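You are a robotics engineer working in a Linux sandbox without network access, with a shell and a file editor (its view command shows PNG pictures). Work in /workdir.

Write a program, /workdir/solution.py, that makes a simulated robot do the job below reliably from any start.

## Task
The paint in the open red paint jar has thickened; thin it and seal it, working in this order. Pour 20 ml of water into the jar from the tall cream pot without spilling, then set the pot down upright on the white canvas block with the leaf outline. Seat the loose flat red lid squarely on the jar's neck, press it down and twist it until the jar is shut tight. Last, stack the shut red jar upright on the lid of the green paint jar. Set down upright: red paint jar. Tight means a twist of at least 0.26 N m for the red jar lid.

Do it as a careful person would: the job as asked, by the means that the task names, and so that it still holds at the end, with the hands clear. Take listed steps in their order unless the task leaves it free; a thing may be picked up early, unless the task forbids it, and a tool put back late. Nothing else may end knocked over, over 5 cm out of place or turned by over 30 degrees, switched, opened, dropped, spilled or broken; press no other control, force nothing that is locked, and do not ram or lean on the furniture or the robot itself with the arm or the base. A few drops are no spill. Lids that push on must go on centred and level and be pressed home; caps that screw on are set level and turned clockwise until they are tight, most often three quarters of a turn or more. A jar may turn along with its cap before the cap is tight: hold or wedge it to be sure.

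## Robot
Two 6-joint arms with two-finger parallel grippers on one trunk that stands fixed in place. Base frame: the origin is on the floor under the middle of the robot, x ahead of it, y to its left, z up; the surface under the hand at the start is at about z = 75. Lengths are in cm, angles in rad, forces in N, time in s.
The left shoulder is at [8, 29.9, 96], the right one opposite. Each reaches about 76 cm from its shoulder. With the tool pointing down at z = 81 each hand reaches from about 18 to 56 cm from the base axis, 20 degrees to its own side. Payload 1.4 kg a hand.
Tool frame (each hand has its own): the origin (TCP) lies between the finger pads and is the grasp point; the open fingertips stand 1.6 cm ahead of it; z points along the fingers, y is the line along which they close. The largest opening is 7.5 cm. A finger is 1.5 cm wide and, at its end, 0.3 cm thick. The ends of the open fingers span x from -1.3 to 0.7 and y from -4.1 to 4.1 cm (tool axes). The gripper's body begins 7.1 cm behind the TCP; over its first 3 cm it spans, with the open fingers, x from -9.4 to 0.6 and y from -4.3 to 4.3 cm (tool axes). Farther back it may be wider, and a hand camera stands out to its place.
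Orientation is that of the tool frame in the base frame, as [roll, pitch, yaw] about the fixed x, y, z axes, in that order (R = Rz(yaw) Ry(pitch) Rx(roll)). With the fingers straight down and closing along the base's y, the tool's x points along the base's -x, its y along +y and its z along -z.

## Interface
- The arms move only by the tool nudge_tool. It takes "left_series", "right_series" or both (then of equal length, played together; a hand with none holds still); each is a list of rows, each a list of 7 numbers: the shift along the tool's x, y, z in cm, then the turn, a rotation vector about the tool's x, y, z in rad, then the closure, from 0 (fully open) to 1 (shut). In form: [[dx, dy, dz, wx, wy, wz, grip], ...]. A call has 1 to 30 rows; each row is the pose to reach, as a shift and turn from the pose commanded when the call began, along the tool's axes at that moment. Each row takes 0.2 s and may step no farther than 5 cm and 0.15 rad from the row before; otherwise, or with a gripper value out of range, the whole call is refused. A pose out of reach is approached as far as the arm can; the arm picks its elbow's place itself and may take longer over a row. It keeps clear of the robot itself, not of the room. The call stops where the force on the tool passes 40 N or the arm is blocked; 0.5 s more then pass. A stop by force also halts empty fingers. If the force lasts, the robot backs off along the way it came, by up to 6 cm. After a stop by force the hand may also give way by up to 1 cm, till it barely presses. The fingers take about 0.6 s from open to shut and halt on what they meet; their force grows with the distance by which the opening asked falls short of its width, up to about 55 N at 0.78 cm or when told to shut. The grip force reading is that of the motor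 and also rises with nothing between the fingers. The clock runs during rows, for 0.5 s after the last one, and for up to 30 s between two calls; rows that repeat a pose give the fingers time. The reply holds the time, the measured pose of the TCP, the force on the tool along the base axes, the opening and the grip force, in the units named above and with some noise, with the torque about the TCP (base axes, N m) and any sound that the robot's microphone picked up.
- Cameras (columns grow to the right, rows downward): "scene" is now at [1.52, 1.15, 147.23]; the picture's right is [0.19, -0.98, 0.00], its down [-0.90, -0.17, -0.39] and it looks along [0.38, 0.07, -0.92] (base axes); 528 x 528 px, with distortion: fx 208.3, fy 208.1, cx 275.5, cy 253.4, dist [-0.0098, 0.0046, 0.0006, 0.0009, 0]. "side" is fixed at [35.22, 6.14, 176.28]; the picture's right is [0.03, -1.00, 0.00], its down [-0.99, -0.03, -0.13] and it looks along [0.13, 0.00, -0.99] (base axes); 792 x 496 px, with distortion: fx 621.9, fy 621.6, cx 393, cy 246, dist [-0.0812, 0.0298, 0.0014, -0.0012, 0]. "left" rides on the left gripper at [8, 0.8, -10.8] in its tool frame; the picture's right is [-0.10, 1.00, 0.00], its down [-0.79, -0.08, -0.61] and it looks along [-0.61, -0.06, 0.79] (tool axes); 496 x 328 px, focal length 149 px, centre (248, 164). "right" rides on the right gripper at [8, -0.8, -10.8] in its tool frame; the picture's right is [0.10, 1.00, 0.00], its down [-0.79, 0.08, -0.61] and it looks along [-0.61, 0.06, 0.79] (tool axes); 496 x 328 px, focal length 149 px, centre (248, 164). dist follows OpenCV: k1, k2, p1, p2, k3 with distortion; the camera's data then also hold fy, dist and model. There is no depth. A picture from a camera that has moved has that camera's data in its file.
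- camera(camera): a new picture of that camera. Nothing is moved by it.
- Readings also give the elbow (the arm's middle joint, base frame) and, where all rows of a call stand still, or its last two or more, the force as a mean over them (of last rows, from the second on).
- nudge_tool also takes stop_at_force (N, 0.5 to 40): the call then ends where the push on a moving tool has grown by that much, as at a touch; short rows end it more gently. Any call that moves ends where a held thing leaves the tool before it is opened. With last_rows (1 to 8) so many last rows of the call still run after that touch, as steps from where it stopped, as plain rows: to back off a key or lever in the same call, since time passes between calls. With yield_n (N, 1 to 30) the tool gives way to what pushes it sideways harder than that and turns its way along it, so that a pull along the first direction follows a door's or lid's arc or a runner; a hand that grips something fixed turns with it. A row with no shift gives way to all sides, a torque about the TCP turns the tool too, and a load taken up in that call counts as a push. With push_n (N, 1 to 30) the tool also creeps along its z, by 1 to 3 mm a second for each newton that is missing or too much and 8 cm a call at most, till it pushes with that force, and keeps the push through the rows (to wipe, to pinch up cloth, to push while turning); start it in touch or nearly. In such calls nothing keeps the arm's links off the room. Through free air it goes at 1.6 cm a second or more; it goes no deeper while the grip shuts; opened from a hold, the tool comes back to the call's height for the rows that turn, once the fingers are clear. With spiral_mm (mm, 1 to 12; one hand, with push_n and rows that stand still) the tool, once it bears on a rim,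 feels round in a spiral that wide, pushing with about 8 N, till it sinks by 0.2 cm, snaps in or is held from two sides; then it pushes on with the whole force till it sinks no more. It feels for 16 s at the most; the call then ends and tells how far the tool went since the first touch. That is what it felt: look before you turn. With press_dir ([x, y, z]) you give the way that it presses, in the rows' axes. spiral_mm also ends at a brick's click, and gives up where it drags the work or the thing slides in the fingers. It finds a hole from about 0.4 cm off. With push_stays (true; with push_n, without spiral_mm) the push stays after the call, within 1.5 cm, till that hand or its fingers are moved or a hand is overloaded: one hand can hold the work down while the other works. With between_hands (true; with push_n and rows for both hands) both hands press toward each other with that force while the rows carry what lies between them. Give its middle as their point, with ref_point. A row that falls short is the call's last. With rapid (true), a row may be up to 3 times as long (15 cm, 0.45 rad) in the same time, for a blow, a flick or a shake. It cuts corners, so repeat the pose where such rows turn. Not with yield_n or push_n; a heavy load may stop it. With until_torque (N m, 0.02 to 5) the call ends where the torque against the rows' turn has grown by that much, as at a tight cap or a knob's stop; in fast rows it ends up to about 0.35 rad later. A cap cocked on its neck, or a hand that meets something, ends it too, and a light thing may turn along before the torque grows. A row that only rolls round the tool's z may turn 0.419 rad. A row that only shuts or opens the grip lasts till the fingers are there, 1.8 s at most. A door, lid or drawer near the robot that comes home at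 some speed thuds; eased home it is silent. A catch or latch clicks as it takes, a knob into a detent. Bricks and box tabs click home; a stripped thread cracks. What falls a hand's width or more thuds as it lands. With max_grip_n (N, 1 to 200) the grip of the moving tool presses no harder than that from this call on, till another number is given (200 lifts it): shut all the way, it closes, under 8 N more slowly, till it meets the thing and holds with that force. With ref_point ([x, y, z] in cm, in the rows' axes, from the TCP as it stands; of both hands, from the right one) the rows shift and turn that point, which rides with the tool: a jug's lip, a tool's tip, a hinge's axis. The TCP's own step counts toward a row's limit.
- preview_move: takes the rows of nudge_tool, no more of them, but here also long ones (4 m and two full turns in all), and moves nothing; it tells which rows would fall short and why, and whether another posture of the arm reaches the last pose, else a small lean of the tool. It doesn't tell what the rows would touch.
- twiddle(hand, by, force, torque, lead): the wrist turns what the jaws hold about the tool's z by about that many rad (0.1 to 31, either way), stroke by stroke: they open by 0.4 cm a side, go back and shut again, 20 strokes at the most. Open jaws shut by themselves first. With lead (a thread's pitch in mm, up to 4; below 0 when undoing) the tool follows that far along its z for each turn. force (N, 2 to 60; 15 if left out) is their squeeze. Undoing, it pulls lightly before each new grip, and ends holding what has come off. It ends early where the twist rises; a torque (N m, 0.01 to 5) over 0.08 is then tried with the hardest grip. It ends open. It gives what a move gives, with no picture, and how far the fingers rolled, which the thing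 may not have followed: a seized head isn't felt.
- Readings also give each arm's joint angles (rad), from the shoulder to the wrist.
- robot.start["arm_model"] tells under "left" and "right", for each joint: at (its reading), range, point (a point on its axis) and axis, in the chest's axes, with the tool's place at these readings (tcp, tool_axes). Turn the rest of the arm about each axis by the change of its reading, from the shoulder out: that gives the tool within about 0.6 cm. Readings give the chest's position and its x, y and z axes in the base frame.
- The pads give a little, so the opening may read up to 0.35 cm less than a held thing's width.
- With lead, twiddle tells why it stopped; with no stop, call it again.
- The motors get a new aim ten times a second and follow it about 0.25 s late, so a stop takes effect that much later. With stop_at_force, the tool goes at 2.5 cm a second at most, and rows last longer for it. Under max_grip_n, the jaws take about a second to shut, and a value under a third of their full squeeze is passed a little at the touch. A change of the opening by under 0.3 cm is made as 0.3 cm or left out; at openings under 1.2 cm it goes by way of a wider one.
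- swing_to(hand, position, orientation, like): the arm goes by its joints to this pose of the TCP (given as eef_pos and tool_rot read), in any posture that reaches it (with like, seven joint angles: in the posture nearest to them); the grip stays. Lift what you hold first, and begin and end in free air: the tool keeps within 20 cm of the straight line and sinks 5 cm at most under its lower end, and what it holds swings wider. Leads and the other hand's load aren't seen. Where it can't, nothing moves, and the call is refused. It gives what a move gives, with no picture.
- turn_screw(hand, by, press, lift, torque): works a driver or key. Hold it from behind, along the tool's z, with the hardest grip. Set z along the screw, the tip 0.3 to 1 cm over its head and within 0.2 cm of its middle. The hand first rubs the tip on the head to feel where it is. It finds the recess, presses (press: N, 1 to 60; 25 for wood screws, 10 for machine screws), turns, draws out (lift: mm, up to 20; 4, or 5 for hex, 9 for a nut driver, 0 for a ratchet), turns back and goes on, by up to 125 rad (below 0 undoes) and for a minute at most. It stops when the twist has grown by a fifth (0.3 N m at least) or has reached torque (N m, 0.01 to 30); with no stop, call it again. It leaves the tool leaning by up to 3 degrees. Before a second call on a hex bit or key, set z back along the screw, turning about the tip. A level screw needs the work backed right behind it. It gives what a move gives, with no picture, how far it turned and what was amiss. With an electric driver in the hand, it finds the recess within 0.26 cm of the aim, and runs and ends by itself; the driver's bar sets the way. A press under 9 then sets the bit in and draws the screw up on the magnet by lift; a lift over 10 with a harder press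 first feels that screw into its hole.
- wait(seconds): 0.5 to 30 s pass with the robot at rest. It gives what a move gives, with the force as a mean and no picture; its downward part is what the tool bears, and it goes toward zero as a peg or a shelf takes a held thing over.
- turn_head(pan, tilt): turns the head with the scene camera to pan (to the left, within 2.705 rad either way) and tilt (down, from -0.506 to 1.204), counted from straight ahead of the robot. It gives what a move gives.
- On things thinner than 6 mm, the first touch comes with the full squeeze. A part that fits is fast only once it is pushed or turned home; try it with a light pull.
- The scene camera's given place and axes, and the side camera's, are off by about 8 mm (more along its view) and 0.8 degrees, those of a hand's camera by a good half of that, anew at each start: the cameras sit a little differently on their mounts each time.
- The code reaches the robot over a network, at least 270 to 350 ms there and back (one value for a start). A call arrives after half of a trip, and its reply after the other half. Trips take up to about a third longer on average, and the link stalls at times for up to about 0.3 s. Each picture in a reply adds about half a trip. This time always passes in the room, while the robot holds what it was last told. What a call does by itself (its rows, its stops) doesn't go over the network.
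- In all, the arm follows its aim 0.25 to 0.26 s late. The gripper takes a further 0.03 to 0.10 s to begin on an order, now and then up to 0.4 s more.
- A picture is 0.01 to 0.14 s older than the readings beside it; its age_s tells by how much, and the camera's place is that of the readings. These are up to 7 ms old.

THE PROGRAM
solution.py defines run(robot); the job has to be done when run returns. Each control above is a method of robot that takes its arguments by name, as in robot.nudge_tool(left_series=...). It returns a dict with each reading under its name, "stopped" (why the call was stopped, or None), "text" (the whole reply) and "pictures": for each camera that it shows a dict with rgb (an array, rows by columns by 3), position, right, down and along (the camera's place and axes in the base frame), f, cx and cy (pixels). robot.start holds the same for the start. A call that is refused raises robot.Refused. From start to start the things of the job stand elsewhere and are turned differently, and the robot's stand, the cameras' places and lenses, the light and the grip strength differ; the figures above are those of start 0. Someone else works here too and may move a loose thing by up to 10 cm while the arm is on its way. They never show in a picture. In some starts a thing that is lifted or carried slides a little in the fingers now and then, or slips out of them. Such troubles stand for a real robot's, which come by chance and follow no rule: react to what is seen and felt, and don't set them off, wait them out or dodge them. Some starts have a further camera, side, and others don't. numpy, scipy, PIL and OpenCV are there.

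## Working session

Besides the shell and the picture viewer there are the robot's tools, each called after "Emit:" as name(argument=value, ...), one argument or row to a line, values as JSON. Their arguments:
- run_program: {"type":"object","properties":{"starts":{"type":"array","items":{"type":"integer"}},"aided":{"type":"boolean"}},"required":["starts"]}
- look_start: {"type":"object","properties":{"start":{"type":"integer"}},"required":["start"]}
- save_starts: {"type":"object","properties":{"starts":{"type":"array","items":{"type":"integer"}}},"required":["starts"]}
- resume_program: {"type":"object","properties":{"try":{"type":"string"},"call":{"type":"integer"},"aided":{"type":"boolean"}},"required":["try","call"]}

Start 0 reads:
time_s: 0.0
left_eef_pos: [26.62, 28.78, 102.06]
left_tool_rot: [-3.135, -0.014, -3.14]
left_ft_force: [-0.2, 0.0, -0.1]
left_ft_torque: [-0.03, 0.04, -0.02]
left_gripper_width: 7.5
left_gripper_force: 0.0
left_joint angles: [0.044, -0.059, 0.0, 1.724, 1.491, 1.564, 0.045]
left_elbow: [6.39, 30.0, 122.41]
right_eef_pos: [39.79, -30.07, 88.41]
right_tool_rot: [3.137, 0.004, -3.141]
right_ft_force: [-0.2, 1.2, 0.5]
right_ft_torque: [0.01, -0.01, 0.02]
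right_gripper_width: 7.5
right_gripper_force: 0.1
right_joint angles: [-0.003, 0.468, 0.0, 1.628, 1.042, 1.566, -0.003]
right_elbow: [19.89, -30.0, 119.57]
chest position: [-0.0, -0.0, 96.01]
chest axes: [[1.0, 0.0, 0.0], [0.0, 1.0, 0.0], [0.0, 0.0, 1.0]]
head pan, tilt: [0.187, 1.169]
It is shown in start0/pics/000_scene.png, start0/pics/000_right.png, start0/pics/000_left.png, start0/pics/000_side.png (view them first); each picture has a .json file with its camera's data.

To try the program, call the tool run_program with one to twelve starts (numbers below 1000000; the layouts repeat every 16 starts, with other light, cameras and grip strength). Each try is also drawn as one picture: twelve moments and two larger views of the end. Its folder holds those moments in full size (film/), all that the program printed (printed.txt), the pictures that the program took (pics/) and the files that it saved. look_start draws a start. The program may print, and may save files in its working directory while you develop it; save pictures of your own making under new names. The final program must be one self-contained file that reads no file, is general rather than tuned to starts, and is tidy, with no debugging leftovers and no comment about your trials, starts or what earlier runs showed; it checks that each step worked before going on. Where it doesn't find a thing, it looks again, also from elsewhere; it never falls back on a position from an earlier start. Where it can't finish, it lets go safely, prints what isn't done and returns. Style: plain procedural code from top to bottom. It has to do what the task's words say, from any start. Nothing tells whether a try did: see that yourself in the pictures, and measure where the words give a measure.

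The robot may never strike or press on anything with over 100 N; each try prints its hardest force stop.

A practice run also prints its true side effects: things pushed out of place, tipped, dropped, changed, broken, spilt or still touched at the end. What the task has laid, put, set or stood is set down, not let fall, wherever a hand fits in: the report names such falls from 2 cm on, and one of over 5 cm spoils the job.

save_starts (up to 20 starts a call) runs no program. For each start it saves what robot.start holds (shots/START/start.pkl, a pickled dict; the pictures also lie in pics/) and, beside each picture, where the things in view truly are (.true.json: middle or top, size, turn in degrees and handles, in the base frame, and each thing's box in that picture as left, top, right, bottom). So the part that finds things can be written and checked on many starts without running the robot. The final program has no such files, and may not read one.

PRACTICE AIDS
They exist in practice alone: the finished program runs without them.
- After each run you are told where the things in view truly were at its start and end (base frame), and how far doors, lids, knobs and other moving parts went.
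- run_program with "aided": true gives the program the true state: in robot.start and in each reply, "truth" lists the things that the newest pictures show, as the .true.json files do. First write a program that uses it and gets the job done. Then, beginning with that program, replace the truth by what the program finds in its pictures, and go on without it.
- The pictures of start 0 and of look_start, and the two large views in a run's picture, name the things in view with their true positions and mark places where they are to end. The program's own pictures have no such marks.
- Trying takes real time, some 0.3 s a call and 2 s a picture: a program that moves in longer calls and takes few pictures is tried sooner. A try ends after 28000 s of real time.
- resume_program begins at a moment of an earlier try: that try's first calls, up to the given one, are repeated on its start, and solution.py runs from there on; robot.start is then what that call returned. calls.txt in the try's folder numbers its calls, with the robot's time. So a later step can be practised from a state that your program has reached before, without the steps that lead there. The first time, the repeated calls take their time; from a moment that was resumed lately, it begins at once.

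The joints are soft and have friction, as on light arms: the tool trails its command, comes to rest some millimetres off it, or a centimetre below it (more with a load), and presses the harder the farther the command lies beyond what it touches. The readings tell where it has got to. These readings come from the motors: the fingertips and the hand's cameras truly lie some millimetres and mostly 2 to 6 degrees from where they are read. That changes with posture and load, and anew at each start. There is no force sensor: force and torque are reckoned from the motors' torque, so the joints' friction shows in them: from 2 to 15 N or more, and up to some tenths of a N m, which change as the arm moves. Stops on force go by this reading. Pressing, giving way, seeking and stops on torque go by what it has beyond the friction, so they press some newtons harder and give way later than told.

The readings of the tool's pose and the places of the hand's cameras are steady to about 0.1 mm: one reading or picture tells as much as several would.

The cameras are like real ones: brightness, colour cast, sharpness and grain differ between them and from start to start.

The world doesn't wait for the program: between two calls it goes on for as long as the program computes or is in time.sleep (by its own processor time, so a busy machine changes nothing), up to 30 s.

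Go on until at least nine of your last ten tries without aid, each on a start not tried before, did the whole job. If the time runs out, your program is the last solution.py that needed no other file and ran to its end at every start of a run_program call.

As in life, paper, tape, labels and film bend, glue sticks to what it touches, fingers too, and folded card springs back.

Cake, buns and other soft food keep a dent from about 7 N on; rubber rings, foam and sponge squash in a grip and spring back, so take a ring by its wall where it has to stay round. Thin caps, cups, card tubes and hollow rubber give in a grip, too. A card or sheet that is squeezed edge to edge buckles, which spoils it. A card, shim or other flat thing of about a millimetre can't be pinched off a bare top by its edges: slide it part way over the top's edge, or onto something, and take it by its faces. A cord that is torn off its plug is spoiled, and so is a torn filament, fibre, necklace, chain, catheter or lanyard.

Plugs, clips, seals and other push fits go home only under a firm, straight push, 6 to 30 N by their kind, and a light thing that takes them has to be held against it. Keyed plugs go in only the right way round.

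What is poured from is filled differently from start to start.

```bash
cd /workdir; ls -laR . | head -50; cat start0/pics/*.json; nproc; free -g; python3 -c "import cv2, numpy, scipy; print(cv2.__version__, numpy.__version__, scipy.__version__)"; python3 --version
```

```text
.:
total 16
drwxr-xr-x  4 agent agent 4096 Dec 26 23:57 .
drwxr-xr-x 22 root  root  4096 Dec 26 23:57 ..
drwxr-xr-x  2 agent agent 4096 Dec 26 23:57 pics
drwxr-xr-x  3 agent agent 4096 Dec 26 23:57 start0

./pics:
total 8
drwxr-xr-x 2 agent agent 4096 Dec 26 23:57 .
drwxr-xr-x 4 agent agent 4096 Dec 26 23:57 ..

./start0:
total 12
drwxr-xr-x 3 agent agent 4096 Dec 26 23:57 .
drwxr-xr-x 4 agent agent 4096 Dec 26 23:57 ..
drwxr-xr-x 2 agent agent 4096 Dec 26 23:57 pics

./start0/pics:
total 1456
drwxr-xr-x 2 agent agent   4096 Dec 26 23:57 .
drwxr-xr-x 3 agent agent   4096 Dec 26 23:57 ..
-rw-r--r-- 1 agent agent    198 Jan  1  1970 000_left.json
-rw-r--r-- 1 agent agent 235061 Jan  1  1970 000_left.png
-rw-r--r-- 1 agent agent    195 Jan  1  1970 000_right.json
-rw-r--r-- 1 agent agent 226080 Jan  1  1970 000_right.png
-rw-r--r-- 1 agent agent    271 Jan  1  1970 000_scene.json
-rw-r--r-- 1 agent agent 415570 Jan  1  1970 000_scene.png
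-rw-r--r-- 1 agent agent    273 Jan  1  1970 000_side.json
-rw-r--r-- 1 agent agent 578891 Jan  1  1970 000_side.png
{"position": [18.83, 29.61, 112.95], "right": [0.0969, 0.9952, -0.0089], "down": [0.7954, -0.0721, 0.6017], "along": [0.5982, -0.0654, -0.7986], "f": 148.8, "cx": 248.0, "cy": 164.0, "age_s": 0.051}{"position": [31.71, -30.98, 99.29], "right": [-0.0977, 0.9952, 0.004], "down": [0.7853, 0.0746, 0.6146], "along": [0.6113, 0.0632, -0.7888], "f": 148.8, "cx": 248.0, "cy": 164.0, "age_s": 0.029}{"position": [1.52, 1.15, 147.23], "right": [0.1855, -0.9826, 0.0], "down": [-0.9045, -0.1707, -0.3908], "along": [0.384, 0.0725, -0.9205], "f": 208.3, "cx": 275.5, "cy": 253.4, "fy": 208.1, "dist": [-0.0098, 0.0046, 0.0006, 0.0009, 0], "model": "radial", "age_s": 0.054}{"position": [35.22, 6.14, 176.28], "right": [0.0256, -0.9997, 0.0], "down": [-0.9907, -0.0254, -0.1338], "along": [0.1338, 0.0034, -0.991], "f": 621.9, "cx": 393.0, "cy": 246.0, "fy": 621.6, "dist": [-0.0812, 0.0298, 0.0014, -0.0012, 0], "model": "radial", "age_s": 0.087}2
               total        used        free      shared  buff/cache   available
Mem:               3           0           3           0           0           3
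Swap:              0           0           0
4.12.0 2.3.5 1.16.1
Python 3.13.15
```

View /workdir/start0/pics/000_scene.png

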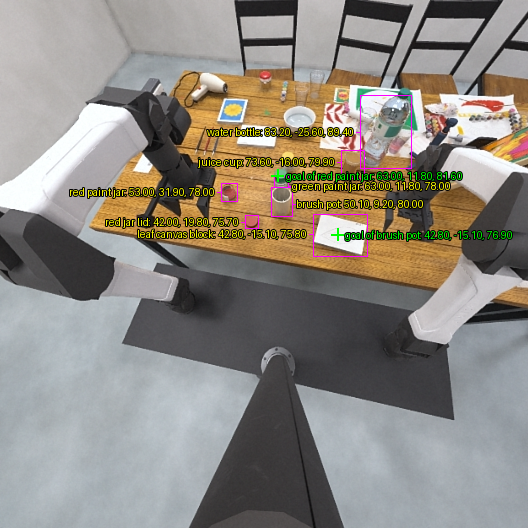

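View /workdir/start0/pics/000_right.png

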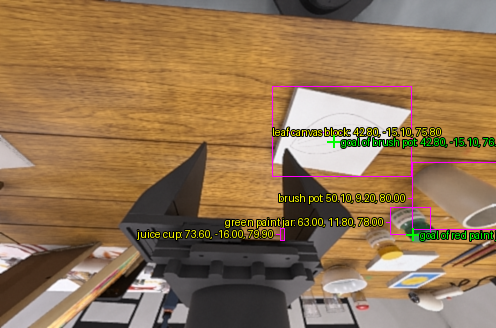

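View /workdir/start0/pics/000_left.png

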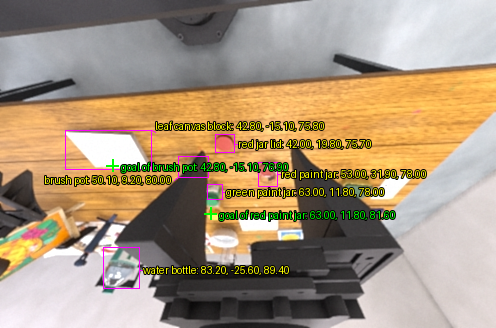

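View /workdir/start0/pics/000_side.png

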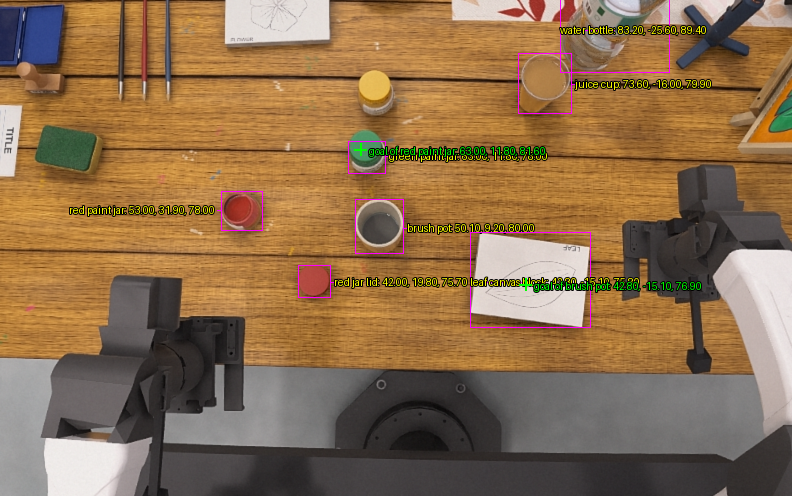

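Emit:
save_starts(
  starts=[0,1,2,3,4,5,6,7,8,9,10,11,12,13,14,15,16,17,18,19],
)

```text
shots/0: start.pkl, pics/000_scene.true.json, pics/000_right.true.json, pics/000_left.true.json, pics/000_side.true.json
shots/1: start.pkl, pics/000_scene.true.json, pics/000_right.true.json, pics/000_left.true.json, pics/000_side.true.json
shots/2: start.pkl, pics/000_scene.true.json, pics/000_right.true.json, pics/000_left.true.json, pics/000_side.true.json
shots/3: start.pkl, pics/000_scene.true.json, pics/000_right.true.json, pics/000_left.true.json, pics/000_side.true.json
shots/4: start.pkl, pics/000_scene.true.json, pics/000_right.true.json, pics/000_left.true.json, pics/000_side.true.json
shots/5: start.pkl, pics/000_scene.true.json, pics/000_right.true.json, pics/000_left.true.json, pics/000_side.true.json
shots/6: start.pkl, pics/000_scene.true.json, pics/000_right.true.json, pics/000_left.true.json, pics/000_side.true.json
shots/7: start.pkl, pics/000_scene.true.json, pics/000_right.true.json, pics/000_left.true.json, pics/000_side.true.json
shots/8: start.pkl, pics/000_scene.true.json, pics/000_right.true.json, pics/000_left.true.json, pics/000_side.true.json
shots/9: start.pkl, pics/000_scene.true.json, pics/000_right.true.json, pics/000_left.true.json, pics/000_side.true.json
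shots/10: start.pkl, pics/000_scene.true.json, pics/000_right.true.json, pics/000_left.true.json, pics/000_side.true.json
shots/11: start.pkl, pics/000_scene.true.json, pics/000_right.true.json, pics/000_left.true.json, pics/000_side.true.json
shots/12: start.pkl, pics/000_scene.true.json, pics/000_right.true.json, pics/000_left.true.json, pics/000_side.true.json
shots/13: start.pkl, pics/000_scene.true.json, pics/000_right.true.json, pics/000_left.true.json, pics/000_side.true.json
shots/14: start.pkl, pics/000_scene.true.json, pics/000_right.true.json, pics/000_left.true.json, pics/000_side.true.json
shots/15: start.pkl, pics/000_scene.true.json, pics/000_right.true.json, pics/000_left.true.json, pics/000_side.true.json
shots/16: start.pkl, pics/000_scene.true.json, pics/000_right.true.json, pics/000_left.true.json, pics/000_side.true.json
shots/17: start.pkl, pics/000_scene.true.json, pics/000_right.true.json, pics/000_left.true.json, pics/000_side.true.json
shots/18: start.pkl, pics/000_scene.true.json, pics/000_right.true.json, pics/000_left.true.json, pics/000_side.true.json
shots/19: start.pkl, pics/000_scene.true.json, pics/000_right.true.json, pics/000_left.true.json, pics/000_side.true.json
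```

```bash
cd /workdir; ls shots/0 shots/0/pics; cat shots/0/pics/000_scene.true.json; echo; python3 -c "
import pickle, pprint, numpy as np
s=pickle.load(open('shots/0/start.pkl','rb'))
for k,v in s.items():
    if k=='pictures':
        for c,p in v.items(): print(c,{a:(b.shape if a=='rgb' else b) for a,b in p.items()})
    else:
        print(k, end=': '); pprint.pprint(v, width=160)
"
```

```text
shots/0:
pics
start.pkl

shots/0/pics:
000_left.json
000_left.png
000_left.true.json
000_right.json
000_right.png
000_right.true.json
000_scene.json
000_scene.png
000_scene.true.json
000_side.json
000_side.png
000_side.true.json
{"time_s": 0.0, "things": [{"name": "brush pot", "centre": [50.1, 9.2, 80.0], "size": [7.2, 7.0, 10.0], "yaw": -2.0, "tilt": 0, "foot_top_z": [75.0, 85.0], "box": [271, 187, 292, 216]}, {"name": "red paint jar", "centre": [53.0, 31.9, 78.0], "size": [6.0, 6.0, 6.0], "yaw": -171.0, "tilt": 0, "foot_top_z": [75.0, 81.0], "box": [221, 183, 237, 201]}, {"name": "leaf canvas block", "centre": [42.8, -15.1, 75.8], "size": [18.0, 13.0, 1.6], "yaw": 84.0, "tilt": 0, "foot_top_z": [75.0, 76.6], "box": [313, 214, 367, 256]}, {"name": "green paint jar", "centre": [63.0, 11.8, 78.0], "size": [6.0, 6.0, 6.0], "yaw": -45.0, "tilt": 0, "foot_top_z": [75.0, 81.0], "box": [274, 176, 288, 187]}, {"name": "red jar lid", "centre": [42.0, 19.8, 75.7], "size": [5.1, 5.1, 1.4], "yaw": -180.0, "tilt": 0, "foot_top_z": [75.0, 76.4], "box": [245, 215, 258, 228]}, {"name": "juice cup", "centre": [73.6, -16.0, 79.9], "size": [7.2, 7.2, 9.8], "yaw": 180.0, "tilt": 0, "foot_top_z": [75.0, 84.8], "box": [341, 150, 364, 178]}, {"name": "water bottle", "centre": [83.2, -25.6, 89.4], "size": [9.8, 9.8, 28.8], "yaw": 158.0, "tilt": 0, "foot_top_z": [75.0, 103.8], "box": [360, 95, 411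, 168]}]}
stopped: None
text: ('time_s: 0.0\n'
 'left_eef_pos: [26.62, 28.78, 102.06]\n'
 'left_tool_rot: [-3.135, -0.014, -3.14]\n'
 'left_ft_force: [-0.2, 0.0, -0.1]\n'
 'left_ft_torque: [-0.03, 0.04, -0.02]\n'
 'left_gripper_width: 7.5\n'
 'left_gripper_force: 0.0\n'
 'left_joint angles: [0.044, -0.059, 0.0, 1.724, 1.491, 1.564, 0.045]\n'
 'left_elbow: [6.39, 30.0, 122.41]\n'
 'right_eef_pos: [39.79, -30.07, 88.41]\n'
 'right_tool_rot: [3.137, 0.004, -3.141]\n'
 'right_ft_force: [-0.2, 1.2, 0.5]\n'
 'right_ft_torque: [0.01, -0.01, 0.02]\n'
 'right_gripper_width: 7.5\n'
 'right_gripper_force: 0.1\n'
 'right_joint angles: [-0.003, 0.468, 0.0, 1.628, 1.042, 1.566, -0.003]\n'
 'right_elbow: [19.89, -30.0, 119.57]\n'
 'chest position: [-0.0, -0.0, 96.01]\n'
 'chest axes: [[1.0, 0.0, 0.0], [0.0, 1.0, 0.0], [0.0, 0.0, 1.0]]\n'
 'head pan, tilt: [0.187, 1.169]')
time_s: 0.0
left_eef_pos: [26.62, 28.78, 102.06]
left_tool_rot: [-3.135, -0.014, -3.14]
left_ft_force: [-0.2, 0.0, -0.1]
left_ft_torque: [-0.03, 0.04, -0.02]
left_gripper_width: 7.5
left_gripper_force: 0.0
left_joint angles: [0.044, -0.059, 0.0, 1.724, 1.491, 1.564, 0.045]
left_elbow: [6.39, 30.0, 122.41]
right_eef_pos: [39.79, -30.07, 88.41]
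right_tool_rot: [3.137, 0.004, -3.141]
right_ft_force: [-0.2, 1.2, 0.5]
right_ft_torque: [0.01, -0.01, 0.02]
right_gripper_width: 7.5
right_gripper_force: 0.1
right_joint angles: [-0.003, 0.468, 0.0, 1.628, 1.042, 1.566, -0.003]
right_elbow: [19.89, -30.0, 119.57]
chest position: [-0.0, -0.0, 96.01]
chest axes: [[1.0, 0.0, 0.0], [0.0, 1.0, 0.0], [0.0, 0.0, 1.0]]
head pan, tilt: [0.187, 1.169]
scene {'position': array([  1.52,   1.15, 147.23]), 'right': array([ 0.1855, -0.9826,  0.    ]), 'down': array([-0.9045, -0.1707, -0.3908]), 'along': array([ 0.384 ,  0.0725, -0.9205]), 'f': 208.3, 'cx': 275.5, 'cy': 253.4, 'fy': 208.1, 'dist': array([-0.0098,  0.0046,  0.0006,  0.0009,  0.    ]), 'model': 'radial', 'age_s': 0.054, 'rgb': (528, 528, 3)}
right {'position': array([ 31.71, -30.98,  99.29]), 'right': array([-0.0977,  0.9952,  0.004 ]), 'down': array([0.7853, 0.0746, 0.6146]), 'along': array([ 0.6113,  0.0632, -0.7888]), 'f': 148.8, 'cx': 248.0, 'cy': 164.0, 'age_s': 0.029, 'rgb': (328, 496, 3)}
left {'position': array([ 18.83,  29.61, 112.95]), 'right': array([ 0.0969,  0.9952, -0.0089]), 'down': array([ 0.7954, -0.0721,  0.6017]), 'along': array([ 0.5982, -0.0654, -0.7986]), 'f': 148.8, 'cx': 248.0, 'cy': 164.0, 'age_s': 0.051, 'rgb': (328, 496, 3)}
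side {'position': array([ 35.22,   6.14, 176.28]), 'right': array([ 0.0256, -0.9997,  0.    ]), 'down': array([-0.9907, -0.0254, -0.1338]), 'along': array([ 0.1338,  0.0034, -0.991 ]), 'f': 621.9, 'cx': 393.0, 'cy': 246.0, 'fy': 621.6, 'dist': array([-0.0812,  0.0298,  0.0014, -0.0012,  0.    ]), 'model': 'radial', 'age_s': 0.087, 'rgb': (496, 792, 3)}
arm_model: {'left': {'at': [0.04363, -0.05952, 0.0, 1.72456, 1.48981, 1.56312, 0.04485],
          'axis': [[0.0, 0.0, -1.0],
                   [0.0437, 0.999, 0.0],
                   [0.0, 0.0, 0.0],
                   [0.0437, 0.999, 0.0],
                   [0.0437, 0.999, 0.0],
                   [0.999, -0.0437, -0.0133],
                   [0.0136, 0.007, 0.9999]],
          'point': [[6.0, 30.0, -4.09],
                    [8.0, 29.91, 0.0],
                    [8.0, 29.91, 0.0],
                    [6.43, 29.98, 26.35],
                    [31.36, 28.89, 30.02],
                    [35.21, 28.72, 22.57],
                    [31.22, 28.87, 19.09]],
          'range': [[-2.58309, 3.01942], [-1.53589, 2.05949], [0.0, 0.0], [0.03491, 3.05433], [-1.53589, 1.53589], [0.03491, 3.10669], [-2.05949, 2.05949]],
          'slides': [False, False, False, False, False, False, False],
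          'tcp': [26.64, 28.77, 6.05],
          'tool_axes': [[-0.9999, -0.0011, 0.0136], [-0.0012, 1.0, -0.007], [-0.0136, -0.007, -0.9999]]},
 'right': {'at': [-0.00367, 0.46792, 0.0, 1.62787, 1.04266, 1.56608, -0.00436],
           'axis': [[0.0, 0.0, 1.0],
                    [0.0037, 1.0, 0.0],
                    [0.0, 0.0, 0.0],
                    [0.0037, 1.0, 0.0],
                    [0.0037, 1.0, 0.0],
                    [-1.0, 0.0037, -0.0032],
                    [0.0032, 0.0048, -1.0]],
           'point': [[6.0, -30.0, -4.09],
                     [8.0, -30.0, 0.0],
                     [8.0, -30.0, 0.0],
                     [19.91, -30.05, 23.56],
                     [44.12, -30.14, 16.47],
                     [48.09, -30.16, 9.09],
                     [44.15, -30.12, 5.54]],
           'range': [[-2.58309, 3.01942], [-1.53589, 2.05949], [0.0, 0.0], [0.03491, 3.05433], [-1.53589, 1.53589], [0.03491, 3.10669], [-2.05949, 2.05949]],
           'slides': [False, False, False, False, False, False, False],
           'tcp': [39.79, -30.06, -7.57],
           'tool_axes': [[-1.0, -0.0006, -0.0032], [-0.0006, 1.0, 0.0048], [0.0032, 0.0048, -1.0]]}}
```

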